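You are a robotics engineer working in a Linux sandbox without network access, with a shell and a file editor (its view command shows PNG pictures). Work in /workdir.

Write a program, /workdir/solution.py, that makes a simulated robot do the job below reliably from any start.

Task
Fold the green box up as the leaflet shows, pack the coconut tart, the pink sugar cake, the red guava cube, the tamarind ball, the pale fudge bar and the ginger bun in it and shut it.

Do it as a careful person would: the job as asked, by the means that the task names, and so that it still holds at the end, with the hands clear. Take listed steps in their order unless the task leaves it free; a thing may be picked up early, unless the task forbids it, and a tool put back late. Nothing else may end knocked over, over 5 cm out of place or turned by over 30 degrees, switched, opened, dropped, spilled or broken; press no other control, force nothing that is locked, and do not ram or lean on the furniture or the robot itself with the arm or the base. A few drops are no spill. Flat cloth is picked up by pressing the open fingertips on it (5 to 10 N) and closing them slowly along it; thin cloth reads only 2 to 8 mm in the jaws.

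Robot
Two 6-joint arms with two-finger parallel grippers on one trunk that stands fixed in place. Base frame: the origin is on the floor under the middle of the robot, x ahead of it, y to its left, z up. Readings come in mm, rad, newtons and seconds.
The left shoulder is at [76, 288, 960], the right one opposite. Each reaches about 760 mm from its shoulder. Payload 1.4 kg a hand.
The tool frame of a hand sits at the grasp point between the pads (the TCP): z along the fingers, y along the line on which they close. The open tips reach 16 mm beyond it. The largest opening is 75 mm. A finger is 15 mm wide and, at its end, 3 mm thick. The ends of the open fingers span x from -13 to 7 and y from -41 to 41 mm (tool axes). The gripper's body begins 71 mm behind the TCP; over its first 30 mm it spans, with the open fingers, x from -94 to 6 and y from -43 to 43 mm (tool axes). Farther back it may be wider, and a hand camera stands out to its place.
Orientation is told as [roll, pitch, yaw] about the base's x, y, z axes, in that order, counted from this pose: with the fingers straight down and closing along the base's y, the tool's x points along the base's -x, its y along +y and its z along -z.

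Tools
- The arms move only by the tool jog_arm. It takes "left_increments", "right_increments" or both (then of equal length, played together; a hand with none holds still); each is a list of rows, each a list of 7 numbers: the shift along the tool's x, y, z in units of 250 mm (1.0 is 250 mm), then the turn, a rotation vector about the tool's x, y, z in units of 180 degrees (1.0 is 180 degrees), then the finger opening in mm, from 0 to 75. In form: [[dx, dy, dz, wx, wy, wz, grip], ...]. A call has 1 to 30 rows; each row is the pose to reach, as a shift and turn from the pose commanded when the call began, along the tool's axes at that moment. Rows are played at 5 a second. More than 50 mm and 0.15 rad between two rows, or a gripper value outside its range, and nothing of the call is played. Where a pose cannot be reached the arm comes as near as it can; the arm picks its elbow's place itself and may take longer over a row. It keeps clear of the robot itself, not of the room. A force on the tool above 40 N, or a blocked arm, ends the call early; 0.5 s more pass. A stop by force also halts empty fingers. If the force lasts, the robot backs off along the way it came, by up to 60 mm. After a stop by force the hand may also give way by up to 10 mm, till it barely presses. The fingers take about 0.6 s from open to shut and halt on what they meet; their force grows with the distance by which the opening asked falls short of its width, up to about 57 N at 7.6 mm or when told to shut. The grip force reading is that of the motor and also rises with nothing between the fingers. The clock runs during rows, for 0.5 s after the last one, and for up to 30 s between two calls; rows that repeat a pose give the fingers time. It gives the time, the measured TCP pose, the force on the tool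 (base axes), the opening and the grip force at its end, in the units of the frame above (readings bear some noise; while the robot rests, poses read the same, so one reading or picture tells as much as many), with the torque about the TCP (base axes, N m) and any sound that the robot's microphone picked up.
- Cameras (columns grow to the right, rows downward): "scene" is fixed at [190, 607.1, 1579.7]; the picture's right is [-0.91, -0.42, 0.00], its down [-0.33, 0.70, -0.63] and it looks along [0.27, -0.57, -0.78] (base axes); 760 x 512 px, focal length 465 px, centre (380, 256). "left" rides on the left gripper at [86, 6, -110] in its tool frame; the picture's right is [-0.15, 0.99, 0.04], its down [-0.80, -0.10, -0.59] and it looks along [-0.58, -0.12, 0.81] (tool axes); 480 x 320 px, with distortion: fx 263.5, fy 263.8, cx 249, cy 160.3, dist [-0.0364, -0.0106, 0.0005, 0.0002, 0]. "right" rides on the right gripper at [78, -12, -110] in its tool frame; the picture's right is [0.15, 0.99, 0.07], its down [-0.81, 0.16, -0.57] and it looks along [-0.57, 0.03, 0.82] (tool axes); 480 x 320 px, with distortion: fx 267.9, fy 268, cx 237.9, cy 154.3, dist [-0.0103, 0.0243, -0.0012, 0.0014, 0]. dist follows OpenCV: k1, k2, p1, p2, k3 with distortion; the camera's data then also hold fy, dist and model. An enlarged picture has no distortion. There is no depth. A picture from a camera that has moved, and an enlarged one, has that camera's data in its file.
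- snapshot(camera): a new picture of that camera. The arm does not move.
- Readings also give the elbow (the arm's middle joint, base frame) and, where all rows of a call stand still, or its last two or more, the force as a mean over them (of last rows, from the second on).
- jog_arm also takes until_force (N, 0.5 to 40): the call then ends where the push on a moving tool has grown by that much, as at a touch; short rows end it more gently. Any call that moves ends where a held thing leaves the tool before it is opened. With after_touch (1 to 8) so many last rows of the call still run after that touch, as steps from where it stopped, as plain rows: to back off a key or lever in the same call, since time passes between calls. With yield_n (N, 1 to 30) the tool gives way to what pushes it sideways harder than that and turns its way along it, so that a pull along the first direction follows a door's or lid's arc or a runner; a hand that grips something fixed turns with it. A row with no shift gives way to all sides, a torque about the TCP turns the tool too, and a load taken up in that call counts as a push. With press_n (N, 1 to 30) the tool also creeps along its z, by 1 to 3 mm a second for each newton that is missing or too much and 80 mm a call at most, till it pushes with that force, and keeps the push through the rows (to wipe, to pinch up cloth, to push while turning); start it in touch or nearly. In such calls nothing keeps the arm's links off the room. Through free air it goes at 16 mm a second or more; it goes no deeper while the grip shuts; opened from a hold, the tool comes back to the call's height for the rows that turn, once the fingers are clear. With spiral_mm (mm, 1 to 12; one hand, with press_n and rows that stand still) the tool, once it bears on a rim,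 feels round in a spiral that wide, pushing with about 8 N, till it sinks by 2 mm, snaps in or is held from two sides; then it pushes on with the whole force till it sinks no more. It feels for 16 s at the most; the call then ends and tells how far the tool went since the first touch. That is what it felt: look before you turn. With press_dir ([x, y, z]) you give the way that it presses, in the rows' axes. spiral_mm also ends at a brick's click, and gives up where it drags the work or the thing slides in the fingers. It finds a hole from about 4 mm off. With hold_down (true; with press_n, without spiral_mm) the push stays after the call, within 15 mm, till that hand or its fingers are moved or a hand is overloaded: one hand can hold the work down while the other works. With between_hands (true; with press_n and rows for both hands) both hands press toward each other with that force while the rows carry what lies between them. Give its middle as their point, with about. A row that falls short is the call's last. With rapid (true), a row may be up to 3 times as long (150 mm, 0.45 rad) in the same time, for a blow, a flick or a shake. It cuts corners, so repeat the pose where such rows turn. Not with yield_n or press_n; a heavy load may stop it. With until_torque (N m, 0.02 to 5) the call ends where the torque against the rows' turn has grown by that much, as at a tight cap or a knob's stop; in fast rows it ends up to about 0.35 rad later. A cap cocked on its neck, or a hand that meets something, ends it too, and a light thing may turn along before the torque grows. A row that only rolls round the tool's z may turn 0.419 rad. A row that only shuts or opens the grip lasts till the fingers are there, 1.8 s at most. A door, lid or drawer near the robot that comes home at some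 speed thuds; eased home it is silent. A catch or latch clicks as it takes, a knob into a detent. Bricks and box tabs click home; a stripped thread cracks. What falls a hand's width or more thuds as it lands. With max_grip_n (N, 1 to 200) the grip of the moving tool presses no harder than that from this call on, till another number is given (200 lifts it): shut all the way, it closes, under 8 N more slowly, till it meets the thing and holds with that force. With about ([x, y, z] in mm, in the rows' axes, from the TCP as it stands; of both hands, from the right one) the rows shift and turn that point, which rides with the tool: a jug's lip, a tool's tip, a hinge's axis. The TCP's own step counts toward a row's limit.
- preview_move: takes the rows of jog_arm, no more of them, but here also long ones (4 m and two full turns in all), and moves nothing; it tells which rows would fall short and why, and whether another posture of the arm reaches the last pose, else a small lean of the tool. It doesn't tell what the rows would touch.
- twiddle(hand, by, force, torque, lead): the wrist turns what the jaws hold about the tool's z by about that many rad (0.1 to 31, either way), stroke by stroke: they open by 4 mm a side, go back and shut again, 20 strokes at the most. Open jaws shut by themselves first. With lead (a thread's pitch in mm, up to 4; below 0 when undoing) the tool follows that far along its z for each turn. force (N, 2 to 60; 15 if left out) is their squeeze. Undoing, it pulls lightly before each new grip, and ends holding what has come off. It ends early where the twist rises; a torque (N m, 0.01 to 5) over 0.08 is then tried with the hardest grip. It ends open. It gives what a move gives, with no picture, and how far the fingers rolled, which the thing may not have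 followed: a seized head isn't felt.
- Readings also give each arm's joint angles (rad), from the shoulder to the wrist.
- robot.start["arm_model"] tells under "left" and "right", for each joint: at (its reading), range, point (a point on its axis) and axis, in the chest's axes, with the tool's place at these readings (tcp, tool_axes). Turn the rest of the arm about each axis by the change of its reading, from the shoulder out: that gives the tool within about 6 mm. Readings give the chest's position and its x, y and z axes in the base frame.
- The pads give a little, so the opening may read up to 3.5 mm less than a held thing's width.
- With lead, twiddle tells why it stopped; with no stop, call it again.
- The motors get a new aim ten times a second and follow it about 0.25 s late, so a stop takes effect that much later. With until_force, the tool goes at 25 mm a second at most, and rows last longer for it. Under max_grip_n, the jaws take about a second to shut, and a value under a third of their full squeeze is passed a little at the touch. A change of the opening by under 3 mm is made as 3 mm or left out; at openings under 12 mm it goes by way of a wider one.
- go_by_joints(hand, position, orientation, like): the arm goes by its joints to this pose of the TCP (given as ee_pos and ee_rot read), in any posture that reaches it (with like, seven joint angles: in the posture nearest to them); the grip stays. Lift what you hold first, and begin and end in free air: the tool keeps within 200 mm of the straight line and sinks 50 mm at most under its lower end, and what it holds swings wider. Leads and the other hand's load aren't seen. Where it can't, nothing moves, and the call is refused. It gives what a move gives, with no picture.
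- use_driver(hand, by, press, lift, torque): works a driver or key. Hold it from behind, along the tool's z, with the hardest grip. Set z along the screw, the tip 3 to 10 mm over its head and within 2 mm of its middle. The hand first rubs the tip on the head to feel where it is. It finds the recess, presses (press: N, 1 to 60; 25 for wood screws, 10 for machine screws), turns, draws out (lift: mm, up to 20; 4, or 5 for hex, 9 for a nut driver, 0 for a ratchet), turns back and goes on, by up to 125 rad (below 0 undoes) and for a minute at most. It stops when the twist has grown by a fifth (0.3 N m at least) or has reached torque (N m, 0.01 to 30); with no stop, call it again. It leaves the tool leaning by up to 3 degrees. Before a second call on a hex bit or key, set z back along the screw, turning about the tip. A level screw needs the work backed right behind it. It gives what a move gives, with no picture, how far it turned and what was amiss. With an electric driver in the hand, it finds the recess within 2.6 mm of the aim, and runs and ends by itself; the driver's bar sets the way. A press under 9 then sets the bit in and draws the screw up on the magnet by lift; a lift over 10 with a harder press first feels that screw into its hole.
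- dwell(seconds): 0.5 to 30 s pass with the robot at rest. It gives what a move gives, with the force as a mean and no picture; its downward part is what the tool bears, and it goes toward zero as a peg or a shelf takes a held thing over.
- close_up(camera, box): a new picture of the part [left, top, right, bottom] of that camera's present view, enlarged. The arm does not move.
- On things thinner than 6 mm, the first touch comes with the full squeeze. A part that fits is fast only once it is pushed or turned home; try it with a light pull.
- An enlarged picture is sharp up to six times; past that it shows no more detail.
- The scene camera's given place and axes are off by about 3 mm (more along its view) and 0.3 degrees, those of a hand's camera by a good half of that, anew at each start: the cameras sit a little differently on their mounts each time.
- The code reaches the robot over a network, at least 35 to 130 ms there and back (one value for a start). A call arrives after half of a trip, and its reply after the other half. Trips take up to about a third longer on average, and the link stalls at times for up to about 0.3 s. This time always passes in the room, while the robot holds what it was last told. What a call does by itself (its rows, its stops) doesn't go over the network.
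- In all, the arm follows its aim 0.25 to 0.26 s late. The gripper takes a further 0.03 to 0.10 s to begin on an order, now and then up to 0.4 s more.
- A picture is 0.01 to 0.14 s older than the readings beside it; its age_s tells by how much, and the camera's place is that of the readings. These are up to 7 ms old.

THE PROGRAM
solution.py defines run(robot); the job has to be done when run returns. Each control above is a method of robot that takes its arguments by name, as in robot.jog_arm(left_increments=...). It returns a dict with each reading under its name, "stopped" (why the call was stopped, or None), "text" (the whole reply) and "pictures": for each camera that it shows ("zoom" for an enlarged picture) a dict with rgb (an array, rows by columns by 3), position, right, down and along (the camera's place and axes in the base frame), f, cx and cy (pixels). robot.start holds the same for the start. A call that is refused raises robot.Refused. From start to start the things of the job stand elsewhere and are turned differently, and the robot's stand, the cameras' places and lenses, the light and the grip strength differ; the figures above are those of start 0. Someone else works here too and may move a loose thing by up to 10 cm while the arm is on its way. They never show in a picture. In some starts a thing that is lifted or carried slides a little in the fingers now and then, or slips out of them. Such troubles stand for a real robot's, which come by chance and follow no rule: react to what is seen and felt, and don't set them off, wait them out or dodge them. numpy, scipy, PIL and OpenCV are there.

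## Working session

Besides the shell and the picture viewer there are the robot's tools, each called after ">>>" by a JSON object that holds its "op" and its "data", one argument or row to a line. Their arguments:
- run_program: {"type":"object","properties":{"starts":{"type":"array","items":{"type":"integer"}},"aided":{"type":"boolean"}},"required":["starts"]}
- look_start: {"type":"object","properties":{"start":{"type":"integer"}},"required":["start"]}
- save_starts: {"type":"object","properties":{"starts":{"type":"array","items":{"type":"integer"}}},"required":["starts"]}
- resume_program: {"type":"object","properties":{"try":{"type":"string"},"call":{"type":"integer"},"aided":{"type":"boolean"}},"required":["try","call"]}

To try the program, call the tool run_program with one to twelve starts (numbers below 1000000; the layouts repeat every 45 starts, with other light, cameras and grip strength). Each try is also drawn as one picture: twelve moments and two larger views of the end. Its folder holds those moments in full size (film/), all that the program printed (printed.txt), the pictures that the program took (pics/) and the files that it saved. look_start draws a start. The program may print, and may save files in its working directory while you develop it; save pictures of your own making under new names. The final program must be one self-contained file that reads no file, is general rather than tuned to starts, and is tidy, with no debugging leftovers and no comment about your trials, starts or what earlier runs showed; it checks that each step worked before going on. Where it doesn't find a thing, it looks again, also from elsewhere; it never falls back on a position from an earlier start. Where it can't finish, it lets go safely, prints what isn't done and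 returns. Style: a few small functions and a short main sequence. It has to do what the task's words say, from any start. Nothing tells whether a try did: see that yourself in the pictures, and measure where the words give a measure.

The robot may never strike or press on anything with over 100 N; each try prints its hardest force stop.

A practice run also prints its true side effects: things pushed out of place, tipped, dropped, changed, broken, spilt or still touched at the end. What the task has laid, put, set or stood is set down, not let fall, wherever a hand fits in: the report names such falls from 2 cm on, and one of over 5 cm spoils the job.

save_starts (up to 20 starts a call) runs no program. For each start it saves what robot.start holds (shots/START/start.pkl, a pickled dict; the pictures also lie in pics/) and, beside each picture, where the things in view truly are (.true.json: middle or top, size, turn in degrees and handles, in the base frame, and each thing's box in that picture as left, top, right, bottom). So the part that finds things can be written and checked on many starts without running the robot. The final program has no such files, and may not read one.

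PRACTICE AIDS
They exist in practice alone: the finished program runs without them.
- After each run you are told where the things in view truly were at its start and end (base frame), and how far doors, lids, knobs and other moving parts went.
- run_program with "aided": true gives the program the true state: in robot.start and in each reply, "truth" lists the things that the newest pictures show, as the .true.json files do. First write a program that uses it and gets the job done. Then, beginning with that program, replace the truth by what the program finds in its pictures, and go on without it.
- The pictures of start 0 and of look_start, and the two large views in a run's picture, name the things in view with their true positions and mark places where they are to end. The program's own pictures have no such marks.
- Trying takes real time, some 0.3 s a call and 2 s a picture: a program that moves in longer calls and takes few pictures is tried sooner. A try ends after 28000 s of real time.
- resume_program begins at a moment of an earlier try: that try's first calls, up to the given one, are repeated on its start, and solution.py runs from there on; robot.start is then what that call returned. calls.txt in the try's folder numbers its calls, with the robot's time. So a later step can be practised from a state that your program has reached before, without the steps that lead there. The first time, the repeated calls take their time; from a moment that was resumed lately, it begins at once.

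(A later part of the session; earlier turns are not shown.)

```bash
cd /workdir && cat src/a_arm.py src/b_see.py src/c_cal.py
```

```text
import copy
import functools
import itertools
import re
from collections import namedtuple

import cv2
import numpy as np
from scipy import ndimage
from scipy.optimize import least_squares
from scipy.spatial.transform import Rotation

X, Y, Z = np.eye(3)
DOWN = np.diag([-1.0, 1.0, -1.0])
TIP = np.array([1.0, 0.0, 16.0])
JOINTS = [0, 1, 3, 4, 5, 6]
STIFFNESS = np.array([70, 70, 70, 30, 10, 10]) * 1000.0  # N mm per rad
FLEX = 0.1
TRUNK = 175, 865  # its front and its top
CARD = 3.0
NEAR, FAR = -1, 1
# Points on the fingers, the gripper's body and its camera, from the fingertips.
HAND = np.array([point for part in ([(0,), (-35, 0, 35), (0, -25, -50)], [(-45,), (-40, 0, 40), (-45,)],
                                    [(-94, -45, 5), (-45, 0, 45), (-80, -115)], [(60, 100), (-20, 20), (-110, -145)])
                 for point in itertools.product(*part)])

# A place for the fingertips, with the opening, and the force that they apply
# at `lever` mm along the closing line.
Way = namedtuple("Way", "p R grip force lever", defaults=(0 * Z, 0.0))


class Trouble(Exception):
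    """A step did not go as planned."""


def worked(robot, action, *arguments, **options):
    try:
        action(*arguments, **options)
    except (Trouble, robot.Refused) as trouble:
        print(f"{action.__name__}: {trouble}")
        return False
    return True


def turn(axis, degrees):
    return cv2.Rodrigues(np.radians(degrees) * np.asarray(axis, float))[0]


def exp(vector):
    return cv2.Rodrigues(np.asarray(vector, float))[0]


def log(R):
    return Rotation.from_matrix(R).as_rotvec()


def polar(degrees):
    return np.array([np.cos(np.radians(degrees)), np.sin(np.radians(degrees))])


def unit(vectors):
    return vectors / (np.linalg.norm(vectors, axis=-1, keepdims=True) + 1e-12)


def dot(a, b):
    return (a * b).sum(-1)


def apart(a, b):
    return np.linalg.norm((a - b)[..., :2], axis=-1)


def rotated(axes, vectors):
    return np.einsum("nij,nj->ni", axes, vectors)


def in_trunk(points, margin=0):
    return (points[:, ::2] - margin < TRUNK).all(1)


def roomy(way):
    """Whether hand and wrist keep well clear of the robot's trunk."""
    return (way.p - 180 * way.R[:, 2])[0] > 210 and not in_trunk(way.p + HAND @ way.R.T, 25).any()


def camera_place(picture):
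    axes = np.transpose([picture[key] for key in ("right", "down", "along")])
    return np.array(picture["position"], float), Rotation.from_matrix(axes).as_matrix()


# ---------------------------------------------------------------- the arms

class Arm:
    """One soft arm, with its joint offsets, friction and give made up for."""

    def __init__(self, robot, name, box):
        self.robot, self.name, self.box, self.other = robot, name, box, None
        model, chest = robot.start["arm_model"][name], np.array(robot.start["chest position"])
        self.zero, self.range, self.points, self.axes = (
            np.array(model[key])[JOINTS] for key in ("at", "range", "point", "axis"))
        self.points += chest
        self.axes /= np.linalg.norm(self.axes, axis=1, keepdims=True)
        self.tool = Rotation.from_matrix(np.transpose(model["tool_axes"])).as_matrix()
        self.tip = model["tcp"] + chest + self.tool @ TIP
        eye, axes = camera_place(robot.start["pictures"][name])
        self.eye, self.eye_axes = self.tool.T @ (eye - self.tip), self.tool.T @ axes
        self.q = self.aim = self.command = self.zero
        self.offset, self.shift = np.zeros(6), np.zeros(3)
        self.lead = np.array([[-4, -25, -19, -14, -13, -13], [4, 23, 10, 15, 14, 12]]) / 1000
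        self.sense, self.nudge = np.zeros((2, 6))
        self.way = Way(*self.pose(), 75)
        self.reply, self.adrift, self.taken_at, self.clicks = robot.start, False, None, 0

    def forward(self, q):
        """Fingertip place, tool axes and Jacobian at these joint angles."""
        R, shift, axes, points = np.eye(3), self.shift, [], []
        for axis, point, angle in zip(self.axes, self.points, q - self.zero):
            axes.append(R @ axis)
            points.append(R @ point + shift)
            step = exp(axis * angle)
            shift, R = shift + R @ (point - step @ point), R @ step
        p = R @ self.tip + shift
        return p, R @ self.tool, np.vstack([np.cross(axes, p - points).T, np.transpose(axes)])

    def pose(self):
        return self.forward(self.q + self.offset)[:2]

    def solve(self, way, seed=None, margin=0.03):
        """Joint readings for a way point, or None where it is out of reach."""
        if seed is None:
            x, y, _ = way.p - 170 * way.R[:, 2] - self.points[0]
            seed = np.array([np.arctan2(y, x) * self.axes[0, 2], 0.7, 1.6, 0.5, 1.57, 0])
        q = seed
        for _ in range(40):
            p, R, J = self.forward(q + self.offset)
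            error = np.r_[way.p - p, 200 * log(way.R @ R.T)]
            if np.abs(error).max() < 0.05:
                return q
            J[3:] *= 200
            step = np.linalg.solve(J.T @ J + 10 * np.eye(6), J.T @ error)
            q = np.clip(q + step * min(1, 0.4 / np.abs(step).max()), *(self.range + [margin, -margin]).T)
        return None

    def joints(self, way, seed=None):
        q = self.solve(way, seed)
        if q is None:
            raise Trouble(f"the {self.name} hand cannot reach {np.round(way.p)}")
        return q

    def lines(self, ways, speed, count=None):
        """Joint aims, five a second, along straight lines through the way points."""
        path, a, q = [], self.way, self.aim
        for b in ways:
            twist = log(b.R @ a.R.T)
            length = max(np.linalg.norm(b.p - a.p), 150 * np.linalg.norm(twist),
                         abs(b.grip - a.grip) / 1.5, 1.5 * np.linalg.norm(b.force - a.force))
            steps = count or max(1, int(np.ceil(5 * length / speed)))
            for t in np.arange(1, steps + 1) / steps:
                p, _, grip, force, lever = (u + t * (v - u) for u, v in zip(a, b))
                way = Way(p, exp(t * twist) @ a.R, grip, force, lever)
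                q = self.joints(way, q)
                path.append((q, way))
            a = b
        return path

    def go(self, *ways, speed=120, wait=0.0, **options):
        """Straight through the way points, then `wait` seconds at the last."""
        path = self.lines(ways, speed)
        self.play(path + path[-1:] * int(5 * wait), options)

    def go_both(self, mine, others, steps):
        """Both hands in step, with so many rows for each pair of way points."""
        self.play(self.lines(mine, 0, steps), {}, self.other.lines(others, 0, steps))

    def swing(self, way):
        """Through free air by the joints, and over the box if that is in the way."""
        if self.adrift:
            self.rejoin()
        routes = []
        for lift in 0, 45, 90, 140:
            level = min(self.way.p[2], way.p[2]) + lift
            ends = [self.solve(end._replace(p=np.maximum(end.p, [-np.inf, -np.inf, level]))) for end in (self.way, way)]
            corners = [self.aim] + [q for q in ends if lift and q is not None] + [self.joints(way)]
            route = np.vstack([np.linspace(a, b, int(np.abs(b - a).max() / 0.022) + 2)[1:]
                               for a, b in zip(corners, corners[1:])])
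            swept = np.vstack([p + HAND @ R.T for p, R, _ in map(self.forward, route + self.offset)])
            touches = self.box.touches(swept) + in_trunk(swept).sum()
            routes.append((touches, lift, route[::-5][::-1]))
            if not touches:
                break
        self.play([(q, way) for q in min(routes)[2]], {})

    def settle(self, way, tolerance=2.0):
        """Go to a free way point and nudge the joints until the readings agree with it."""
        before = self.q
        self.go(way, speed=70, wait=0.4)
        for j in np.flatnonzero((self.q - before) * self.sense > 0.01):
            side = int(self.sense[j] > 0)
            self.lead[side, j] += np.clip(self.command[j] - self.q[j] - self.lead[side, j], -0.015, 0.015) / 4
        for _ in range(4):
            if np.linalg.norm(self.pose()[0] - way.p) < tolerance:
                return
            miss = np.where(np.abs(self.aim - self.q) > 0.003, self.aim - self.q, 0)
            self.nudge = np.where(miss * self.sense < 0, 0, self.nudge + np.clip(0.8 * miss, -0.015, 0.015))
            self.sense = np.where(miss, np.sign(miss), self.sense)
            self.go(way, wait=0.2)

    def commands(self, path):
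        """Joint commands that lead the aims by friction and load."""
        commands, last = [], self.motor if self.way.force.any() else self.q
        previous = self.command
        for q, way in path:
            _, R, J = self.forward(q + self.offset)
            give = J.T @ np.r_[way.force, np.cross(way.lever * R[:, 1], way.force)] / STIFFNESS
            motor = q + FLEX * give
            self.nudge = self.nudge * np.exp(-np.abs(motor - last) / 0.03)
            self.sense, last = np.clip(self.sense + (motor - last) / 0.0012, -1, 1), motor
            lead = self.lead.mean(0) + self.sense * (self.lead[1] - self.lead[0]) / 2
            command = np.clip(motor + give + lead + self.nudge, *(self.range + [0.01, -0.01]).T)
            step = J @ (command - previous)
            count = int(max(np.linalg.norm(step[:3]) / 44, np.linalg.norm(step[3:]) / 0.14)) + 1
            commands += [(c, way.grip) for c in np.linspace(previous, command, count + 1)[1:]]
            previous = command
        (self.aim, self.way), self.motor = path[-1], last
        return commands

    def rows(self, commands):
        p0, R0, _ = self.forward(self.command)
        rows = []
        for self.command, grip in commands:
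            p, R, _ = self.forward(self.command)
            shift = R0.T @ (p - R @ TIP - p0) + TIP
            rows.append(np.r_[shift / 250, log(R0.T @ R) / np.pi, np.clip(grip, 0, 75)].tolist())
        return rows

    def play(self, path, options, others=None):
        plans = {arm: arm.commands(aims) for arm, aims in ((self, path), (self.other, others)) if aims}
        length = max(map(len, plans.values()))
        for i in range(0, length, 30):
            rows = {arm.name + "_increments": arm.rows((plan + plan[-1:] * length)[i:min(i + 30, length)])
                    for arm, plan in plans.items()}
            reply = self.robot.jog_arm(**rows, **options)
            self.read(reply)
            short = re.search(".*out of reach.*", reply["text"])
            if reply["stopped"] or short:
                others = others or [(self.other.aim, self.other.way)]
                self.lose_track()
                self.other.lose_track()
                snap = re.search(r"row (\d+).*left the tool", reply["stopped"] or "")
                if "passed its limit" in (reply["stopped"] or "") and path[-1][1].force.any():
                    return  # it was meant to press
                if self.taken_at or not snap:
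                    raise Trouble(reply["stopped"] or short[0])
                done = min(i + int(snap[1]), length - 1) / length  # card that snaps over is no reason to stop
                return self.play(path[int(done * len(path)):], options, others[int(done * len(others)):])

    def read(self, reply):
        self.clicks += reply["text"].partition("heard:")[2].partition("\n")[0].count("click")
        for arm in (self, self.other):
            arm.reply, arm.q = reply, np.array(reply[arm.name + "_joint angles"])[JOINTS]

    def lose_track(self):
        self.aim = self.command = self.q
        self.way, self.adrift = Way(*self.pose(), self.way.grip), True

    def rejoin(self):
        """Set the robot's own commanded pose anew, after a move that was cut short."""
        p, R, _ = self.forward(self.command)
        self.read(self.robot.go_by_joints(hand=self.name, position=(p - R @ TIP - self.shift).tolist(),
                                          orientation=Rotation.from_matrix(R @ DOWN).as_euler("xyz").tolist()))
        self.adrift = False

    def grip(self, opening, force=200, wait=0.6):
        self.go(self.way._replace(grip=opening), speed=999, wait=wait, max_grip_n=force)

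    def step(self, vector, speed=120):
        self.go(self.way._replace(p=self.way.p + vector, force=0 * Z), speed=speed)

    @property
    def width(self):
        return self.reply[self.name + "_gripper_width"]

    @property
    def squeeze(self):
        return self.reply[self.name + "_grasp_force"]


# ---------------------------------------------------------------- seeing the box

class Place(namedtuple("Place", "origin yaw")):
    """Where the box is: the table under the middle of its base, with y toward the lid."""

    @property
    def R(self):
        return turn(Z, self.yaw)

    def at(self, x, y, z=0.0):
        return self.origin + self.R @ [x, y, z]

    def moved(self, x, y, yaw=0.0):
        return Place(np.array([x, y, self.origin[2]]), yaw)

    def toward(self, goal, share):
        """Part of the way to another place, turning about the middle of the flat blank."""
        yaw = self.yaw + share * (goal.yaw - self.yaw)
        return Place((1 - share) * self.at(*MIDDLE) + share * goal.at(*MIDDLE) - turn(Z, yaw) @ MIDDLE, yaw)


Panel = namedtuple("Panel", "parent hinge out outline")


def blank():
    """The panels of the flat box, each with the crease by which it hangs on its parent."""
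    def mirrored(*half):
        return np.array(half + tuple((-x, y) for x, y in half[::-1]))
    panels = {
        "base": Panel(None, 81.5 * Y, -Y, mirrored((106.5, -81.5), (106.5, 81.5))),
        "front": Panel("base", -81.5 * Y, -Y, mirrored((106.5, -124), (106.5, -81.5))),
        "top": Panel("front", -124 * Y, -Y, mirrored((102.6, -131.3), (103, -124))),
        "inner": Panel("top", -131.3 * Y, -Y, mirrored(
            (40.7, -171.8), (42.5, -174.7), (73.5, -174.7), (75.3, -171.8), (100, -171.8), (102.6, -131.3))),
        "back": Panel(None, 81.5 * Y, Y, mirrored((106.2, 81.5), (106.2, 125))),
        "lid": Panel("back", 125 * Y, Y, mirrored((102, 125), (102, 277.5))),
        "flap": Panel("lid", 277.5 * Y, Y, mirrored((97, 277.5), (85.2, 312.3)))}
    for side, which in (NEAR, "near "), (FAR, "far "):
        for name, parent, hinge, out, *outline in (
                ("side", "base", 106.5, side * X, (106.5, -78.5), (149, -78.5), (149, 78.5), (106.5, 78.5)),
                ("front ear", which + "side", 78.5, -Y,
                 (109.3, -78.5), (109.3, -133.3), (137.2, -133.3), (147.2, -113.5), (147.2, -78.5)),
                ("back ear", which + "side", 78.5, Y,
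                 (109.3, 78.5), (147.2, 78.5), (147.2, 109.5), (137.2, 129.2), (109.3, 129.2)),
                ("wing", "lid", 102, side * X,
                 (102, 131.8), (113, 136), (124, 148.5), (136.6, 169.7), (136.6, 257.7), (102, 271.3))):
            panels[which + name] = Panel(parent, hinge * out, out, np.array(outline[::side]) * [side, 1])
    return panels


PANELS = blank()
MIDDLE = 70 * Y
INDEX = {name: i for i, name in enumerate(PANELS)}
CHART = np.full((1200, 1200), -1, np.int16)
for _name, _panel in PANELS.items():
    cv2.fillPoly(CHART, [np.int32(np.round(2 * _panel.outline + 400))], INDEX[_name])


def panel_at(points):
    column, row = np.clip(2 * points[..., :2] + 400.5, 0, 1199).astype(int).T
    return CHART[row, column].T


def rim_points():
    """Points around all panels, once for each face: panel, face, place, outward direction, whether cut."""
    found = []
    for i, panel in enumerate(PANELS.values()):
        corners = np.pad(panel.outline, ((0, 0), (0, 1)))
        for a, b in zip(corners, np.roll(corners, -1, 0)):
            count = int(np.linalg.norm(b - a) / 7)
            found += [(i, face, a + (b - a) * (k + 0.5) / count, np.cross(unit(b - a), Z))
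                      for k in range(count) for face in (-1, 1)]
    owner, face, points, out = map(np.array, zip(*found))
    return owner, face, points, out, panel_at(points + 1.4 * out) < 0


OWNER, FACE, RIM, OUTWARD, CUT = rim_points()


def frames(state):
    """Axes and origins that take each panel from the flat blank to the room."""
    placed = {None: (turn(Z, state[3]), state[:3] + CARD / 2 * Z)}
    for (name, panel), angle in zip(PANELS.items(), state[4:]):
        R, origin = placed[panel.parent]
        folded = R @ turn([panel.out[1], -panel.out[0], 0], angle)
        placed[name] = folded, origin + (R - folded) @ panel.hinge
    return map(np.array, zip(*(placed[name] for name in PANELS)))


class View:
    """A picture without distortion or colour cast, and the place of its camera."""

    def __init__(self, picture, fixed=False):
        self.fixed = fixed
        self.K = np.array([[picture["f"], 0, picture["cx"] - 0.5],
                           [0, picture.get("fy") or picture["f"], picture["cy"] - 0.5], [0, 0, 1]])
        self.p, self.R = camera_place(picture)
        rgb = cv2.undistort(np.float32(picture["rgb"]) + 3, self.K, picture.get("dist"))
        self.clear = cv2.erode(np.uint8(rgb[..., 0] > 2), np.ones((5, 5)), borderValue=0)
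        rgb = cv2.GaussianBlur(np.maximum(rgb, 1), (0, 0), 0.8)
        self.rgb = rgb / np.median(rgb[rgb.min(2) > 0.85 * np.percentile(rgb.min(2), 97)], axis=0)
        red, green, blue = np.moveaxis(self.rgb, 2, 0)
        self.greenness = green - (red + blue) / 2
        self.green = np.uint8(green > np.maximum(1.22 * red, 1.08 * blue))

    def project(self, points, shake=np.zeros(6)):
        seen = (points - self.p - shake[:3]) @ exp(shake[3:] / 200) @ self.R @ self.K.T
        return seen[..., :2] / np.maximum(seen[..., 2:], 1)

    def on_level(self, pixels, height):
        rays = np.insert(pixels, 2, 1, axis=-1) @ np.linalg.inv(self.K).T @ self.R.T
        return self.p + rays * (height - self.p[2]) / np.minimum(rays[..., 2:], -1e-3)


def sample(image, pixels, order=0):
    return ndimage.map_coordinates(image, [pixels[..., 1], pixels[..., 0]], order=order)


def borders(view, state):
    """Where the green should end in this view: panels, points on them, and the way out of the green."""
    axes, origins = frames(state)
    R, eyes = axes[OWNER], np.einsum("pji,pj->pi", axes, view.p - origins)[:, None]

    def depth(points):
        rays = unit(points - view.p) @ axes
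        far = -eyes[..., 2] / (rays[..., 2] + 1e-9)
        hit = (far > 0) & (panel_at(eyes + far[..., None] * rays) == np.arange(len(axes))[:, None])
        return np.where(hit, far, np.inf).min(0)

    points, out, normal = rotated(R, RIM) + origins[OWNER], rotated(R, OUTWARD), R[:, :, 2] * FACE[:, None]
    distance, eye = np.linalg.norm(view.p - points, axis=1), unit(view.p - points)
    pixel = distance / view.K[0, 0]
    aside = unit(np.cross(np.cross(out, normal), eye))
    aside *= np.sign(dot(aside, normal))[:, None]
    points = points + CARD / 2 * np.where(CUT[:, None], normal, aside)
    beyond, across = (np.isfinite(depth(points + way * (2.5 + 2 * pixel[:, None]) * aside)) for way in (1, -1))
    flutes_show = CARD * dot(out, eye) > np.maximum(pixel, 1)
    usable = np.where(CUT, np.where(flutes_show, beyond, (beyond != across) & (dot(normal, eye) > 0)),
                      across & ~beyond)
    pixels = view.project(points)
    usable &= (depth(points) > distance - 6) & (sample(view.clear, pixels) > 0)
    leaving = unit(((aside * np.where(beyond, -1, 1)[:, None]) @ view.R)[:, :2])
    local = np.einsum("nji,nj->ni", R, points - origins[OWNER])
    return OWNER[usable], local[usable], pixels[usable], leaving[usable]


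def edges(view, pixels, leaving, reach):
    """How far along each line the green ends, and whether it does."""
    steps = np.arange(-reach - 4, reach + 4.1, 0.25)
    lines = pixels[:, None] + steps[:, None] * leaving[:, None]
    level = sample(view.greenness, lines, 1)
    drop = -4 * ndimage.gaussian_filter1d(level, 2, axis=1, order=1)[:, 12:-12]
    fair = (sample(view.green, lines[:, :-24]) & sample(view.clear, lines[:, 24:])) > 0
    fair &= (drop > 0.1 * level[:, :-24]) & (drop >= np.roll(drop, 1, 1)) & (drop >= np.roll(drop, -1, 1))
    merit = fair * drop * np.maximum(0, 1 - (steps[12:-12] / (reach + 0.9)) ** 2)
    return steps[12:-12][merit.argmax(1)], merit.max(1, initial=0) > 0.004


Fit = namedtuple("Fit", "state shake weight support")


def fit(view, state, spread, unrest=4.0, reach=22):
    """Fit the box, and the place of a hand's camera a little, to the edges in a view."""
    spread = np.r_[spread, [0.001 if view.fixed else unrest] * 6]
    free, start = np.flatnonzero(spread), np.r_[state, np.zeros(6)]
    values = start.copy()
    for reach in np.r_[np.geomspace(reach, 3, 9), 3, 3]:
        moved = copy.copy(view)
        moved.p, moved.R = view.p + values[-6:-3], exp(values[-3:] / 200) @ view.R
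        owner, local, pixels, leaving = borders(moved, values[:-6])
        miss, found = edges(view, pixels, leaving, reach)

        def shift(values):
            axes, origins = frames(values[:-6])
            return dot(view.project(rotated(axes[owner], local) + origins[owner], values[-6:]) - pixels, leaving)

        slopes = np.transpose([shift(values + 0.01 * step) / 0.01 for step in np.eye(len(values))[free]])
        step, noise = np.zeros(len(free)), reach / 4
        doubt = spread[free] ** 2 + (free < 4) * 2 * (values - start)[free] ** 2
        for _ in range(4):
            trusted = slopes.T * found / (noise ** 2 + (miss - slopes @ step) ** 2) / 4
            weight = trusted @ slopes + np.diag(1 / doubt)
            step = np.linalg.solve(weight, trusted @ miss + (start - values)[free] / doubt)
        values[free] += step
    agree = found & (np.abs(miss) < 1.6)
    return Fit(values[:-6], values[-6:], weight[-6:, -6:], agree.sum() / (len(agree) + 10))


def misfit(view, seen):
    """The share of the box's shape that is not green, and of the green that is not the box."""
    shape = 0 * view.green
    for R, origin, panel in zip(*frames(seen.state), PANELS.values()):
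        cv2.fillPoly(shape, [np.int32(view.project(panel.outline @ R[:, :2].T + origin, seen.shake))], 1)
    wrong = cv2.erode((shape ^ view.green) & view.clear, np.ones((5, 5)))
    return wrong.sum() / (((shape | view.green) & view.clear).sum() + 1)


def search(view, state, sweep):
    """Slide and turn the box's shape over the whole table, to where it covers the most green."""
    corner, cell = np.array([0, -500]), 4
    grid = np.moveaxis(np.mgrid[:230, :330], 0, -1) * cell + corner
    pixels = view.project(np.insert(np.float64(grid), 2, state[2], axis=2))
    chart = np.float32((2.0 * sample(view.green, pixels) - 1) * sample(view.clear, pixels))
    tries = []
    for yaw in state[3] + np.arange(-sweep, sweep + 1, 4):
        shape = np.zeros((170, 170), np.float32)
        for R, origin, panel in zip(*frames(np.r_[state[:3], yaw, state[4:]]), PANELS.values()):
            shadow = view.on_level(view.project(panel.outline @ R[:, :2].T + origin), state[2])
            cv2.fillPoly(shape, [np.int32((shadow - state[:3])[:, 1::-1] / cell + 85.5)], 1)
        scores = cv2.filter2D(chart, -1, 2 * shape - cv2.dilate(shape, np.ones((11, 11))))
        best = np.unravel_index(scores.argmax(), scores.shape)
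        tries.append((scores.max(), *grid[best], state[2], yaw))
    return np.r_[max(tries)[1:], state[4:]]


def scene_view(robot, around=None):
    """A picture from the fixed camera: the whole, or the part around some points."""
    if around is None:
        return View(robot.snapshot(camera="scene")["pictures"]["scene"], fixed=True)
    whole = scene_view(robot)
    pixels = whole.project(around)
    part = np.clip([pixels.min(0), pixels.max(0)], 0, whole.clear.shape[::-1]).astype(int).ravel().tolist()
    return View(robot.close_up(camera="scene", box=part)["pictures"]["zoom"], fixed=True)


def hand_view(arm):
    """A picture from the hand's camera, with the hand itself masked."""
    view = View(arm.robot.snapshot(camera=arm.name)["pictures"][arm.name])
    p, R = arm.pose()
    view.p, view.R = p + R @ arm.eye, R @ arm.eye_axes
    for side in -1, 1:
        finger = (FINGER + arm.width / 2 * Y) * [1, side, 1]
        cv2.fillConvexPoly(view.clear, cv2.convexHull(np.int32(view.project(p + finger @ R.T))), 0)
    view.clear[int(0.81 * len(view.clear)):] = 0
    return view


FINGER = np.array([(8, -3, 3), (8, 6, 3), (-8, -3, 3), (10, -3, -71), (10, 28, -62), (-91, 30, -60), (-91, -4, -60)])


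def upright(camera):
    """Tool axes with the fingers straight down and the hand's camera on this side."""
    return np.column_stack([camera, np.cross(camera, Z), -Z])


def heading(degrees):
    return np.r_[polar(degrees), 0]


def gaze(arm, target, eye, camera, grip=75):
    """The way point that shows the target above the fingertips, seen from `eye`."""
    level = upright(camera)
    now, wanted = level @ unit([-0.36, 0, 0.93]), unit(target - eye)
    R = exp(unit(np.cross(now, wanted)) * np.arccos(now @ wanted)) @ level
    return Way(eye - R @ arm.eye, R, grip)


def rest(arm, swivel=0.0):
    """Draw the arm back above its base, turned away from the other one by `swivel` rad."""
    q = [swivel * np.sign(arm.points[0, 1] * arm.axes[0, 2]), 0, 1.75, 1.25, 1.57, 0]
    arm.swing(Way(*arm.forward(q + arm.offset)[:2], arm.way.grip))


def viewpoints(arm, place, low, high):
    """Hand poses of all sorts, within the given corners, that show the flat box."""
    dice = np.random.default_rng(int(arm.reply["t"] / 100))
    for _ in range(3000):
        eye = dice.uniform(low, high) + place.origin * Z
        target = place.at(*dice.uniform([-80, -120], [80, 220]))
        way = gaze(arm, target, eye, heading(dice.uniform(0, 360)))
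        sight = target - eye
        if (way.p[2] > place.origin[2] + 80 and 270 < way.p[0] < 500 and way.R[2, 2] < -0.6
                and 180 < np.linalg.norm(sight) < -1.7 * sight[2] and roomy(way)
                and arm.solve(way, margin=0.15) is not None):
            yield way


def calibrate(arm, state, ways):
    """Find the joints' offsets, and how the arm's base and camera sit, from views of the flat box."""
    spread = np.r_[0.01, 0.015, 0.015, 0.06, 0.02, 0.06, 15, 8, 5, [2.5] * 3, [0.003] * 3]
    eye, eye_axes, errors, sights = arm.eye, arm.eye_axes, 0 * spread, []

    def misses(errors):
        arm.offset, arm.shift, slid, twist = np.split(errors * spread, [6, 9, 12])
        arm.eye, arm.eye_axes = eye + slid, exp(twist) @ eye_axes
        found = [errors]
        for q, seen_p, seen_R, weight in sights:
            p, R, _ = arm.forward(q + arm.offset)
            miss = np.r_[seen_p - p - R @ arm.eye, 200 * log(seen_R @ (R @ arm.eye_axes).T)]
            found.append(2 * np.arcsinh(weight @ miss / 2))
        return np.concatenate(found)

    for way in itertools.islice(ways, 30):
        if not worked(arm.robot, arm.swing, way):
            continue
        view = hand_view(arm)
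        seen = fit(view, state, 0 * state, unrest=30, reach=70 if len(sights) < 3 else 25)
        if seen.support > 0.68:
            weight = np.linalg.cholesky(np.linalg.inv(np.linalg.inv(seen.weight) / 2 + 0.6 * np.eye(6))).T
            sights.append((arm.q, view.p + seen.shake[:3], exp(seen.shake[3:] / 200) @ view.R, weight))
            errors = least_squares(misses, errors, max_nfev=4).x
            misses(errors)
        if len(sights) == 16:
            return
    raise Trouble(f"the {arm.name} camera does not see the box well enough")
```

```bash
cd /workdir && cat src/d_box.py src/z_main.py
```

```text
class Box:
    """What is known of the box: its place, the angle of each crease, and how full it is."""

    def __init__(self, robot):
        self.robot, self.state = robot, np.r_[400, 0, 740, 0, np.zeros(len(PANELS))]
        self.seen, self.sweets, self.covered = self.state.copy(), 0, 0

    def __getitem__(self, name):
        return self.state[4 + INDEX[name]]

    def __setitem__(self, name, angle):
        self.state[4 + INDEX[name]] = angle

    @property
    def place(self):
        return Place(self.state[:3].copy(), (self.state[3] + 160) % 360 - 160)

    @place.setter
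    def place(self, place):
        self.state[:4] = *place.origin, place.yaw

    def touches(self, points):
        """How many of the points come near a panel."""
        axes, origins = frames(self.state)
        local = (points - origins[:, None]) @ axes
        return np.sum((np.abs(local[..., 2]) < 12) & (panel_at(local) == np.arange(len(axes))[:, None]))

    def find_flat(self):
        """Find the flat box, and the table's height, with the fixed camera."""
        view = scene_view(self.robot)
        seen = fit(view, search(view, self.state, 180), np.r_[30, 30, 20, 10, np.zeros(len(PANELS))], reach=10)
        if seen.support < 0.45:
            raise Trouble("the box is not to be seen")
        self.state = seen.state

    def look(self, view, *moved, choices=()):
        """Measure the box in a view. The creases named have one of the choices of angles,
        or else lie anywhere between where they were last seen and where they were meant to go."""
        loose = [4 + INDEX[name] for name in moved]
        spread = np.r_[10, 10, 0, 4, 0.3 + 1.5 * (np.abs(self.state[4:]) > 5)]
        spread[loose] = 5 if choices else 12
        angles = choices or np.linspace(self.state[loose], self.seen[loose], 3 if moved else 1)
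        guesses = np.tile(self.state, (len(angles), 1))
        guesses[:, loose] = angles

        def merit(guess):
            seen = fit(view, guess, spread)
            strayed = np.linalg.norm((seen.state - guess) / np.maximum(spread, 1))
            trust = seen.support - 0.04 * min(strayed, 5) - 0.025 * (guess != self.state).any()
            return trust - misfit(view, seen), trust, seen.state.tolist()

        best = max(map(merit, guesses))
        if view.fixed or best[1] < 0.45:
            best = max(best, *(merit(search(view, guess, 40)) for guess in guesses))
        if view.fixed and best[1] < 0.45 and not choices:
            best = max(best, *(merit(search(view, guess, 180)) for guess in guesses))
        if best[1] < 0.35:
            raise Trouble("the box does not look as it should")
        self.state, self.seen = np.array(best[2]), np.array(best[2])


def vantage(arm, box, spot, slant=20, side=180, distance=290):
    """A hand pose that shows a spot on the box, with the camera as nearly as may be on the given side."""
    axes, origins = frames(box.state)
    target = box.place.at(*spot)
    distance = max(distance, (rotated(axes[OWNER], RIM) + origins[OWNER] - target)[:, 2].max() + 175)
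    sides = box.place.yaw + side + np.array([0, -30, 30, -60, 60, -90, 90])
    ways = (gaze(arm, target + 25 * heading(side), target + distance * turn(heading(side + 90), slant + more) @ Z,
                 heading(side)) for side in sides for more in (0, -10, 10, -20, 20))
    return first(arm, filter(roomy, ways))


def measure(left, box, way, *moved):
    """Measure the box with the hand's camera from this pose, or else with the fixed one."""
    left.swing(way)
    view = hand_view(left)
    if not worked(box.robot, box.look, view, *moved):
        overview(left, box, *moved)
        left.swing(way)
    return view


def survey(left, box, spot, *moved, **angles):
    return measure(left, box, vantage(left, box, spot, **angles), *moved)


def overview(left, box, *moved, choices=()):
    """Measure the box with the fixed camera, which sees all of it once the arms are out of the way."""
    propped = box["base"] > 15
    if not propped:
        rest(left.other, 0.6)
    rest(left, 2.0 if propped else -1.3)
    corners = box.place.origin * Z + list(itertools.product((200, 680), (-120, 600), [0]))
    box.look(scene_view(box.robot, corners), *moved, choices=choices)


def first(arm, ways):
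    """The first of the way points that is well within reach."""
    for way in ways:
        if arm.solve(way, margin=0.08) is not None:
            return way
    raise Trouble(f"the {arm.name} hand cannot reach its work")


def shifted(arm, way, step):
    """The way point, moved by as much of the step as the arm can reach."""
    ways = (way._replace(p=way.p + share * step) for share in (1, 0.8, 0.6, 0.3))
    return next((moved for moved in ways if arm.solve(moved, margin=0.04) is not None), way)


def get_bearings(left, right, box):
    """Find the flat box and calibrate both arms on it."""
    rest(right, 0.6)
    rest(left, -1.3)
    box.find_flat()
    before = box.place
    rest(left, 1.2)
    for arm, low, high, swivel in (right, -300, 220, 0.6), (left, 0, 480, -1.3):
        calibrate(arm, box.state, viewpoints(arm, before, [220, low, 170], [520, high, 330]))
        rest(arm, swivel)
    check = Box(box.robot)
    check.find_flat()
    if np.linalg.norm(check.place.at(*MIDDLE) - before.at(*MIDDLE)) > 6:
        raise Trouble("the box was moved meanwhile")


# ---------------------------------------------------------------- the job

STEPS = [get_bearings, sides_up, ears_in, front_wall_up, front_wall_over, back_wall_up,
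         wings_up, flap_in, set_down, pack, lid_over, shut]


def let_go(arm, box):
    """Put back a held sweet, stop pressing, open the hand and draw it clear."""
    if arm.taken_at:
        worked(box.robot, put, arm, arm.taken_at)
    arm.taken_at = None
    if arm.way.p[2] < box.place.origin[2] + 150:
        worked(box.robot, arm.step, arm.pose()[0] + 2 * Z - arm.way.p, speed=60)
        worked(box.robot, release, arm, 72)
    worked(box.robot, rest, arm, 0.3)


def find_again(left, right, box):
    """Look for the box with the fixed camera, and then with the hand's."""
    moved = [name for name, i in INDEX.items() if box[name] != box.seen[4 + i]]
    worked(box.robot, overview, left, box, *moved)
    survey(left, box, (0, 170 if box["base"] > 15 else 0), *moved)


def attempt(step, left, right, box, tries=4):
    """Do a step. Where it goes wrong, let go, look at the box and begin the step anew."""
    look = measure_lid if step is shut else find_again
    for _ in range(tries):
        if worked(box.robot, step, left, right, box):
            return True
        for arm in [left] if box["base"] > 30 else [right, left]:  # the right hand props a tipped tray
            let_go(arm, box)
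        if step is not get_bearings and not any(worked(box.robot, look, left, right, box) for _ in range(2)):
            break
    return False


def run(robot):
    box = Box(robot)
    left, right = Arm(robot, "left", box), Arm(robot, "right", box)
    left.other, right.other = right, left
    undone = list(itertools.dropwhile(lambda step: attempt(step, left, right, box), STEPS))
    for arm in left, right:
        let_go(arm, box)
    print("Not done: " + ", ".join(step.__name__ for step in undone) if undone else "The box is folded, packed and shut.")
```

```bash
cd /workdir && cat src/e_fold.py
```

```text
# ---------------------------------------------------------------- folding

SIDES = "near side", "far side"
WORK_Y, ROLL_Y, LID_Y = 280, 242, 168
PACKING, CLOSING = (365, 170), (420, 205, 66)


class Crease:
    """Hand poses across one panel's crease. Tilt leans the hand the way that the panel folds."""

    def __init__(self, place, name, along=20, slant=0):
        panel = PANELS[name]
        spot, camera = {"side": (along * Y, Y if place.yaw > -12 else -Y),
                        "wing": (212 * Y, -Y), "flap": (-25 * X, -X)}[name[-4:]]
        self.level = turn(X, slant) @ upright(camera)
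        self.place, self.hinge, self.out = place, panel.hinge + spot, panel.out
        self.width = ((panel.outline - panel.hinge[:2]) @ panel.out[:2]).max()

    def way(self, u, z, tilt, grip, press=0.0, lever=0.0):
        return Way(self.place.at(*(self.hinge + u * self.out + z * Z)),
                   self.place.R @ turn(np.cross(self.out, Z), tilt) @ self.level,
                   grip, -press * Z, lever * self.level[:, 1] @ self.out)

    def straddle(self, inside, tilt, span, z=CARD, press=0.0):
        """The inner fingertip is this far inside the crease."""
        u, rise = polar(tilt) * span / 2
        return self.way(u - inside, z + rise, tilt, span, press, -span / 2)

    def outer(self, u, z, tilt, span):
        """The outer fingertip is this far outside the crease."""
        return self.way(*([u, z] - polar(tilt) * span / 2), tilt, span)

    def pinch(self, angle, radius, grip=0.0, z=2.0):
        u, rise = radius * polar(angle)
        return self.way(u, z + rise, angle - 90, grip)


def most(arm, way_at, values):
    """The first of the values whose way point is within reach."""
    for value in values:
        if arm.solve(way_at(value)) is not None:
            return value
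    raise Trouble(f"the {arm.name} hand cannot reach its work")


def sprung(angle):
    """Where a crease comes to rest after it was held at an angle."""
    return max(0, min(0.59 * angle, angle - 14))


def stroke(arm, crease, rest):
    """Pin the card with one fingertip and lever the panel's edge up with the other."""
    inside = 69 - crease.width * polar(rest)[0]
    land = crease.straddle(inside, -6, 75, z=7, press=4)
    arm.go(crease.straddle(inside, -6, 75, z=40))
    arm.settle(crease.straddle(inside, -6, 75, z=22))
    arm.go(land._replace(force=0 * Z), land._replace(lever=-land.lever),
           crease.straddle(inside, -3.5, 75, press=27)._replace(lever=0.3 * land.lever), speed=30)
    arm.grip(0, 19, 1.0)
    way = crease.straddle(min(inside, inside + arm.width - 67), 10, arm.width)
    arm.go(way._replace(grip=0, force=-27 * (Z + 0.2 * crease.place.R @ crease.out)), speed=40, wait=4)
    arm.grip(75)
    arm.go(arm.way._replace(force=0 * Z), crease.straddle(inside, 0, 75, z=45))


def catch(arm, crease, rest):
    """Take a raised panel by its faces. Gives the radius at which it is held."""
    edge, top = crease.width * polar(rest)
    tilt = most(arm, lambda t: crease.outer(edge + 20, 4, t - 3, 50), range(int(np.clip(rest - 60, -25, 0)), 10, 3))
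    z = max(0, 4 + 30 * polar(tilt)[1], top - 30)
    low, held = crease.outer(max(edge - 7, 7), z, tilt, 13), crease.pinch(90 + tilt, crease.width - top + z - 4)
    arm.swing(crease.outer(edge + 20, top + 35, tilt, 55))
    arm.settle(crease.outer(edge + 16, z + 8, tilt, 55))
    press = -np.interp(apart(low.p, arm.points[0]), [200, 340], [0, 9]) * Z * (rest < 45)  # a bent arm is stiff
    arm.go(crease.outer(edge + 8, z, tilt, 48), crease.outer(max(edge - 2, 14), z, tilt, 32)._replace(force=press),
           crease.outer(max(edge - 4, 14), z + 2, tilt, 22)._replace(force=press),
           low._replace(force=0.7 * press), speed=35, max_grip_n=200)
    arm.grip(0, wait=0)
    arm.go(held, speed=60, wait=0.6)
    if not 1 < arm.width < 7:
        raise Trouble("the fingers missed the panel")
    return (arm.pose()[0][2] - crease.place.origin[2] - 2) / polar(tilt)[0]


def inspect(arm, box, name):
    """Measure a panel from above its crease."""
    crease = Crease(box.place, name)
    measure(arm, box, first(arm, (crease.straddle(inside, 0, 75, z=100) for inside in (55, 75, 95))), name)
    return Crease(box.place, name)


def fold_up(arm, box, name, angle, enough, goal):
    """Raise a panel off the table, carry the box to a place by it, bend it to an angle and let it spring back."""
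    crease = inspect(arm, box, name)
    for strokes in range(9):
        if box[name] > 23 - 1.3 * strokes:
            break
        stroke(arm, crease, box[name])
        box[name] += 0.3 * (28 - box[name])
        crease = inspect(arm, box, name)
    for _ in range(2):
        if box[name] < enough:
            radius = catch(arm, crease, box[name])
            arm.go(crease.pinch(90, radius), speed=80)
            box[name] = max(box[name], sprung(84))
            carry(arm, box, goal)
            crease.place = goal
            angle = most(arm, lambda a: crease.pinch(a + 3, radius), range(angle, 80, -1))
            box[name] = sprung(angle)
            arc = [crease.pinch(a, radius) for a in np.linspace(88, angle, 4)]
            arm.go(*arc, speed=70, wait=10)
            arm.go(*arc[::-1], speed=100)
            arm.settle(arc[0], 4)
            arm.grip(60)
            arm.go(crease.pinch(88, 80, 60))
            crease, angle = inspect(arm, box, name), angle + 5
    if box[name] < enough - 8:
        raise Trouble(f"the {name} stands at only {box[name]:.0f} degrees")


def carry(arm, box, goal):
    """Slide the held box to a place. It is drawn clear of the things beside and behind it before it is turned."""
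    start, way = box.place, arm.way
    gap = goal.at(*MIDDLE) - start.at(*MIDDLE)
    via = start._replace(origin=start.origin + [min(gap[0], -0.3 * abs(start.yaw)), max(gap[1], 0), 0])
    ways = []
    for share in np.linspace(0, 1, 2 + int(abs(goal.yaw - start.yaw) / 15)):
        place = via.toward(goal, share)
        R = place.R @ start.R.T
        ways.append(way._replace(p=place.origin + R @ (way.p - start.origin) + 2 * Z, R=R @ way.R))
    arm.go(*ways, speed=80)
    if arm.width < 1:
        raise Trouble("the box slipped out")
    box.place = goal


def drag(arm, box, goal, spot):
    """Slide the box to a place, without turning it, with the open fingertips pressed on a spot."""
    start, box.place = box.place, goal._replace(yaw=box.place.yaw)
    begin = Way(start.at(*spot, CARD), DOWN, 75)
    end = begin._replace(p=begin.p + (goal.origin - start.origin) * [1, 1.3, 0])  # the fingers slip sideways
    hold_down(arm, begin, 10)
    force = 4 * unit(end.p - begin.p) - 10 * Z
    arm.go(begin._replace(force=force), end._replace(force=force), speed=70, wait=0.4)
    arm.go(end._replace(force=-6 * Z), end, end._replace(p=end.p + 50 * Z), speed=80)


def bring(arm, box, goal, tolerance=10):
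    """Move the box, by a standing side if it has one, until it is seen at the place."""
    for _ in range(6):
        place = box.place
        walls = [name for name in SIDES[::-1] if box[name] > 60 and box["base"] < 15
                 and arm.solve(Crease(place, name).pinch(box[name], 80)) is not None]
        if np.linalg.norm(place.origin - goal.origin) < tolerance and (not walls or abs(place.yaw - goal.yaw) < tolerance / 2):
            return
        if walls:
            pinch(arm, Crease(place, walls[0], -10).pinch(box[walls[0]], 27), 38)
            carry(arm, box, goal)
            arm.settle(arm.way._replace(p=arm.way.p - 2 * Z), 3)
            release(arm, 38)
        else:
            spots = [(0, 200)] + [(0, 20), (-60, 60), (60, 60)] * int(box["base"] < 15)
            drag(arm, box, goal, min(spots, key=lambda spot: np.linalg.norm(place.at(*spot)[:2] - [390, 300])))
        survey(arm, box, (0, 170 if box["base"] > 15 else 20))
        tolerance += 2
    raise Trouble("the box does not slide into place")


def workable(arm, box, name):
    crease = Crease(box.place, name)
    return crease.outer(55, 0, 0, 0).p[0] > 242 and arm.solve(crease.outer(70, 40, -8, 55), margin=0.08) is not None


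def sides_up(left, right, box):
    survey(left, box, (0, 20), *SIDES)
    for name in sorted(SIDES, key=lambda name: not workable(left, box, name)):
        lift_x, bend_x, enough = (412, 382, 79) if name == "near side" else (372, 393, 86)
        if box[name] < enough:
            if not workable(left, box, name):
                bring(left, box, box.place.moved(lift_x, WORK_Y))
            fold_up(left, box, name, 154, enough, box.place.moved(bend_x, WORK_Y))


def lean(direction, tilt):
    """Tool axes with the fingers leaning toward a direction, one above the other."""
    across = np.cross(heading(direction), Z)
    return turn(across, tilt) @ upright(-across)


def drawn_back(way, distance, upward=0):
    return way._replace(p=way.p + distance * unit(upward * Z - way.R[:, 2]), force=0 * Z)


def clear_of(arm, way):
    """The way point drawn well back along the fingers, or as nearly so as the arm reaches."""
    ways = (drawn_back(way, distance, upward) for distance in (78, 60, 45, 25) for upward in (0, 2))
    return next((back for back in ways if arm.solve(back, margin=0.05) is not None), way)


def pinch(arm, way, opening, thickness=(1, 5), force=200):
    """Come down along the fingers onto a standing wall and take hold of it."""
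    way = way._replace(grip=opening)
    arm.swing(clear_of(arm, way))
    arm.settle(drawn_back(way, 32), 3)
    arm.settle(way, 3)
    arm.grip(0, force, 0.8)
    if not thickness[0] < arm.width < thickness[1]:
        raise Trouble("the fingers missed the card")


def release(arm, opening=40):
    """Open, and draw back along the fingers."""
    arm.grip(opening)
    arm.go(clear_of(arm, arm.way))


def hold_down(arm, way, force):
    arm.swing(way._replace(p=way.p + 75 * Z))
    arm.settle(way._replace(p=way.p + 14 * Z), 4)
    arm.go(way, way._replace(force=-force * Z), speed=30)


def stand_by(right, box):
    """The right hand waits in front of the box."""
    right.swing(Way(box.place.origin * Z + [340, min(box.place.origin[1] - 290, -40), 170], lean(80, 45), 0))


def ear_in(left, box, name):
    side, end = np.sign(PANELS[name].outline[0])
    place, wall = box.place, 106.5 + 29 * polar(box[PANELS[name].parent])[0]

    def way(angle, x=108.5):
        along = heading(end * (90 + side * angle))
        return Way(place.at(*(35 * along + [side * x, end * 78, 29])), upright(side * place.R @ along), 0)

    angles = np.linspace(max(box[name], 0), 150, 11)
    pinch(left, way(angles[0], wall + 2), 50)
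    left.go(*map(way, angles), speed=130, wait=8)
    if left.width < 1:
        raise Trouble(f"the {name} slipped out")
    box[name] = box.seen[4 + INDEX[name]] = 88
    left.go(way(120), way(88), speed=130)
    release(left, 30)


def ears_in(left, right, box):
    bring(left, box, box.place.moved(388, WORK_Y))
    for side, which in (NEAR, "near "), (FAR, "far "):
        ears = [which + "front ear", which + "back ear"]
        if min(box[ear] for ear in ears) < 70:
            stand_by(right, box)
            hold_down(right, Way(box.place.at(-side * 76, -160, CARD), lean(box.place.yaw + 88, 45), 0), 10)
            for ear in ears:
                if box[ear] < 70:
                    ear_in(left, box, ear)
            right.step(70 * Z)
            stand_by(right, box)
        survey(left, box, (35 + side * 85, 0))


def pitched(place, way, angle):
    """The way point turned up about the crease between base and back wall."""
    R, pivot = turn(place.R @ X, -angle), place.at(0, 81.5)
    return way._replace(p=pivot + R @ (way.p - pivot), R=R @ way.R)


def at_front(place, x, u, z, tilt, grip=0, aim=88):
    """The right hand's upper fingertip, `u` outside the front crease."""
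    R = lean(place.yaw + aim, tilt)
    return Way(place.at(x, -81.5 - u, z) - grip / 2 * R[:, 1], R, grip, 0 * Z, grip / 2)


def under_rim(place, x, front, top, inner, tilt, **hand):
    """The fingertip on the outside of the inner wall, with the way to push as its force."""
    slope = front + top + inner
    rim = [0, CARD / 2] + 42.5 * polar(front) + 7.3 * polar(front + top) + 41 * polar(slope)
    touch = max(slope, 105 - tilt)
    way = at_front(place, x, *(rim - 15 * polar(touch) + 3 * polar(touch - 90)), tilt, **hand)
    return way._replace(force=place.R @ [0, *polar(90 - slope)])


def follow(arm, way_at, keys, limit, ahead=4):
    """Push along a path through these keys, with the force raised until the card gives way."""
    path = [way_at(*key) for a, b in zip(keys, keys[1:])
            for key in np.linspace(a, b, int(np.linalg.norm(way_at(*a).p - way_at(*b).p) / 2), endpoint=False)]
    points, here, aside, push = np.array([way.p for way in path]), 0, 0 * Z, 1.5
    arm.go(path[0]._replace(force=0 * Z), speed=50)
    for _ in range(len(path) + 20):
        aim, normal = path[min(here + ahead, len(path) - 1)], path[here].force
        aside = aside - normal * (aside @ normal)
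        arm.go(aim._replace(force=push * normal + aside), speed=60)
        p = arm.pose()[0]
        here = int(np.linalg.norm(points - p, axis=1).argmin())
        if here >= len(path) - 2:
            return
        aside = np.clip(aside + 0.08 * (points[here] - p), -9, 9)
        push = np.clip(push + 0.17 * (aim.p - p) @ normal, 0, limit)
    raise Trouble("the card does not give way")


FRONT = "front", "top", "inner"
LOCKED = 90, 81, 98, 90, 90


def front_wall_up(left, right, box):
    """Tip the box so that a finger gets under the front wall, and bend that up."""
    if box["front"] > 20:
        return
    bring(left, box, box.place.moved(388, WORK_Y), tolerance=12)
    place = box.place
    wall = Crease(place, "near side", 35).pinch
    pinch(left, wall(box["near side"], 16), 45)
    left.go(*(pitched(place, wall(90, 16), angle) for angle in (0, 8, 19)), speed=60)
    right.swing(at_front(place, -30, 140, 65, 50, aim=80))
    right.settle(at_front(place, -30, 110, 25, 50, aim=80), 4)
    right.go(under_rim(place, -30, 24, 7, 6, 50, aim=80)._replace(force=0 * Z), speed=60)
    left.go(pitched(place, wall(90, 16), 8), wall(box["near side"], 16)._replace(force=-3 * Z), speed=40)
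    follow(right, lambda *key: under_rim(place, -30, *key, aim=80), [(26, 7, 6, 50), (72, 7, 6, 50)], 9, ahead=6)
    right.go(right.way, wait=6)
    box["front"] = 33
    right.go(under_rim(place, -30, 50, 2, 2, 50, aim=80)._replace(force=0 * Z),
             at_front(place, -30, 90, 35, 50, aim=80), at_front(place, -30, 120, 60, 50, aim=80), speed=60)
    stand_by(right, box)
    carry(left, box, place.moved(388, ROLL_Y))
    release(left, 45)
    survey(left, box, (0, -60), "front")
    if box["front"] < 20:
        raise Trouble("the front wall lies flat again")


def roll_keys(box, *keys):
    """Angles of the front creases from where they are now through these, each with the hand's tilt."""
    keys, rolled = np.array(keys), np.maximum(keys, [box[name] for name in FRONT] + [0])
    rolled[:, 3] = np.interp(rolled[:, :3].sum(1), keys[:, :3].sum(1), keys[:, 3])
    return rolled


def astride(place, u, z, tilt, grip, force):
    """The right hand's fingers on both sides of the front wall, pressing down."""
    return at_front(place, -65, u, z, tilt, grip, aim=90)._replace(force=-force * Z)


def roll_over(right, box):
    """Push the front wall up against the ears, and its top over them."""
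    def rim(*key):
        return under_rim(box.place, -65, *key, grip=np.interp(key[3], [42, 54], [40, 10]), aim=90)

    keys = roll_keys(box, (0, 0, 0, 54), (65, 6, 5, 45), (91, 7, 6, 36), (95, 45, 10, 33), (95, 72, 10, 32))
    begin = rim(*keys[0])._replace(force=0 * Z)
    right.swing(begin._replace(p=begin.p + box.place.R @ [0, -30, 25]))
    right.settle(begin._replace(p=begin.p + box.place.R @ [0, -14, 4]), 4)
    follow(right, rim, keys, 14)
    box["front"], box["top"], box["inner"], right.clicks = 52, 55, 55, 0


def roll_down(right, box):
    """Press the inner wall down into the box, and shut the fingers on both walls."""
    way = functools.partial(astride, box.place)
    tilt = most(right, lambda tilt: way(-25, 30, tilt, 30, 0), range(6, 20))
    right.go(way(-36, 48, 31, 40, 7), way(-36, 38, 28, 40, 12), way(-33, 28, 24, 40, 17), speed=5, wait=1)
    right.go(way(-29, 22, tilt + 5, 35, 16), way(-20, 16, tilt, 25, 12), way(-4, 18, tilt, 0, 3),
             speed=15, wait=1, max_grip_n=200)


def lock_tabs(right, box):
    """Draw the box near enough to hold its front wall upright, and work the tabs into their slots."""
    box.place = box.place.moved(385, LID_Y)
    way = functools.partial(astride, box.place)
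    z = right.pose()[0][2] - box.place.origin[2] - 2
    right.go(right.way._replace(force=0 * Z), way(-4, z, -3, 0, 0), way(-4, z, -3, 0, 8), speed=50, wait=1)
    for squeeze, force in (20, 22), (28, 28), (14, 22), (40, 30):
        if right.clicks < 2:
            right.go(way(-10, 12, 0, 12, 0), speed=60, wait=0.4, max_grip_n=200)
            right.settle(way(-10, 27, 0, 12, 0), 3)
            right.go(way(-4, 27, 0, 0, 0), speed=999, wait=0.8)
            right.go(way(-4, 27, 0, 0, force), speed=25, wait=1.6, max_grip_n=squeeze)
    right.go(way(-4, 16, 0, 0, 0), speed=40)
    right.go(way(-10, 16, 0, 12, 0), speed=999)
    right.go(way(-46, 22, 0, 72, 0), speed=30, max_grip_n=200)
    release(right, 72)


def front_wall_over(left, right, box):
    if box["front"] < 80:
        bring(left, box, box.place.moved(388, ROLL_Y), tolerance=14)
        walls = (Crease(box.place, "near side", 42, slant).pinch for slant in range(-30, -15, 2))
        wall = most(left, lambda wall: drawn_back(wall(box["near side"], 20), 40), walls)
        pinch(left, wall(box["near side"], 20), 40)
        left.go(wall(91, 20), wall(91, 20)._replace(force=-15 * Z), speed=30)
        roll_over(right, box)
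        left.go(wall(88, 20)._replace(force=-2 * Z), speed=30)  # a side that leans in is in the top's way
        roll_down(right, box)
        left.go(wall(89, 20), speed=30)
        release(left)
    else:
        rest(left, 0.6)
        pinch(right, astride(box.place, -4, 16, 0, 0, 0), 45, thickness=(6, 14))
    lock_tabs(right, box)
    stand_by(right, box)
    box.seen = box.state.copy()
    box["front"], box["top"], box["inner"], box["near side"], box["far side"] = LOCKED
    view = survey(left, box, (0, -60), *FRONT, *SIDES)
    if box["front"] < 80 or not right.clicks:
        raise Trouble("the tabs do not hold")
    box["front"], box["top"], box["inner"], box["near side"], box["far side"] = LOCKED
    worked(box.robot, box.look, view)


def prop(place, angle, back=0):
    """The right hand's fingers under the tipped base."""
    y, z = 125 * polar(angle)
    return Way(place.at(-25, 81.5 - y - back, z - 4), lean(place.yaw + 75, 68), 0)


def back_wall_up(left, right, box):
    """Tip the tray up against its lid, which stays on the table, and prop it there."""
    def way(place, angle, lift=0.0):
        hold = pitched(place, Way(place.at(0, -77.8, 18), place.R @ turn(Y, -22) @ DOWN, 0), angle)
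        return hold._replace(p=hold.p + lift * Z)

    if box["base"] > 30:
        return
    pinch(left, way(box.place, 0), 45, thickness=(6, 12))
    left.go(way(box.place, 0, 3), way(box.place.moved(385, LID_Y), 0, 3), speed=80)
    place = box.place = box.place.moved(385, LID_Y)
    angle = most(left, lambda a: way(place, a + 3), range(90, 50, -2))
    left.go(*(way(place, a) for a in np.linspace(0, angle, 9)), wait=4)
    right.swing(prop(place, 47, back=90))
    right.settle(prop(place, 47), 3)
    left.go(*(way(place, a) for a in np.linspace(angle, 49, 4)))
    box["base"], box["back"] = 45, 0
    release(left, 45)
    survey(left, box, (0, 170), "base")
    if box["base"] < 30:
        raise Trouble("the tray does not stay tipped")


def wings_up(left, right, box):
    for name, x in ("far wing", 385), ("near wing", 425):
        if box[name] < 42:
            if not workable(left, box, name):
                bring(left, box, box.place.moved(x, LID_Y))
            fold_up(left, box, name, 92, 45, box.place.moved(810 - x, LID_Y))


def flap_in(left, right, box):
    """Fold the lid's flap over, and press its crease flat so that it stays in."""
    if box["flap"] > 88:
        return
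    fold_up(left, box, "flap", 140, 76, box.place.moved(385, LID_Y))
    way = functools.partial(Crease(box.place, "flap").straddle, 48, 20)
    left.swing(way(70, z=60))
    left.settle(way(70, z=15), 3)
    left.go(way(70), way(70, press=18), speed=30)
    left.go(way(21, press=18), speed=20, wait=6, max_grip_n=200)
    left.go(way(70, press=18), speed=30)
    left.go(way(70), way(70, z=60))
    box["flap"] = 98
    survey(left, box, (0, 240), "flap")
    if box["flap"] < 88:
        raise Trouble("the flap does not stay in")


def set_down(left, right, box):
    """Lift the lid by its flap, so that the tray sinks onto the table."""
    def way(place, angle):
        return pitched(place, Crease(place, "flap").pinch(box["flap"], 22), -angle)

    if box["base"] > 15:
        pinch(left, way(box.place, 0), 45)
        right.step(-140 * box.place.R @ Y)
        left.go(*(way(box.place, angle) for angle in (15, 30, 40)), speed=80)
        box.place, box["base"], box["back"] = box.place.moved(*PACKING), 0, 37
        left.go(way(box.place, 40))
        release(left, 45)
    stand_by(right, box)
    survey(left, box, (0, 20), "back")
    if box["back"] < 25:
        raise Trouble("the back wall does not stay up")
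```

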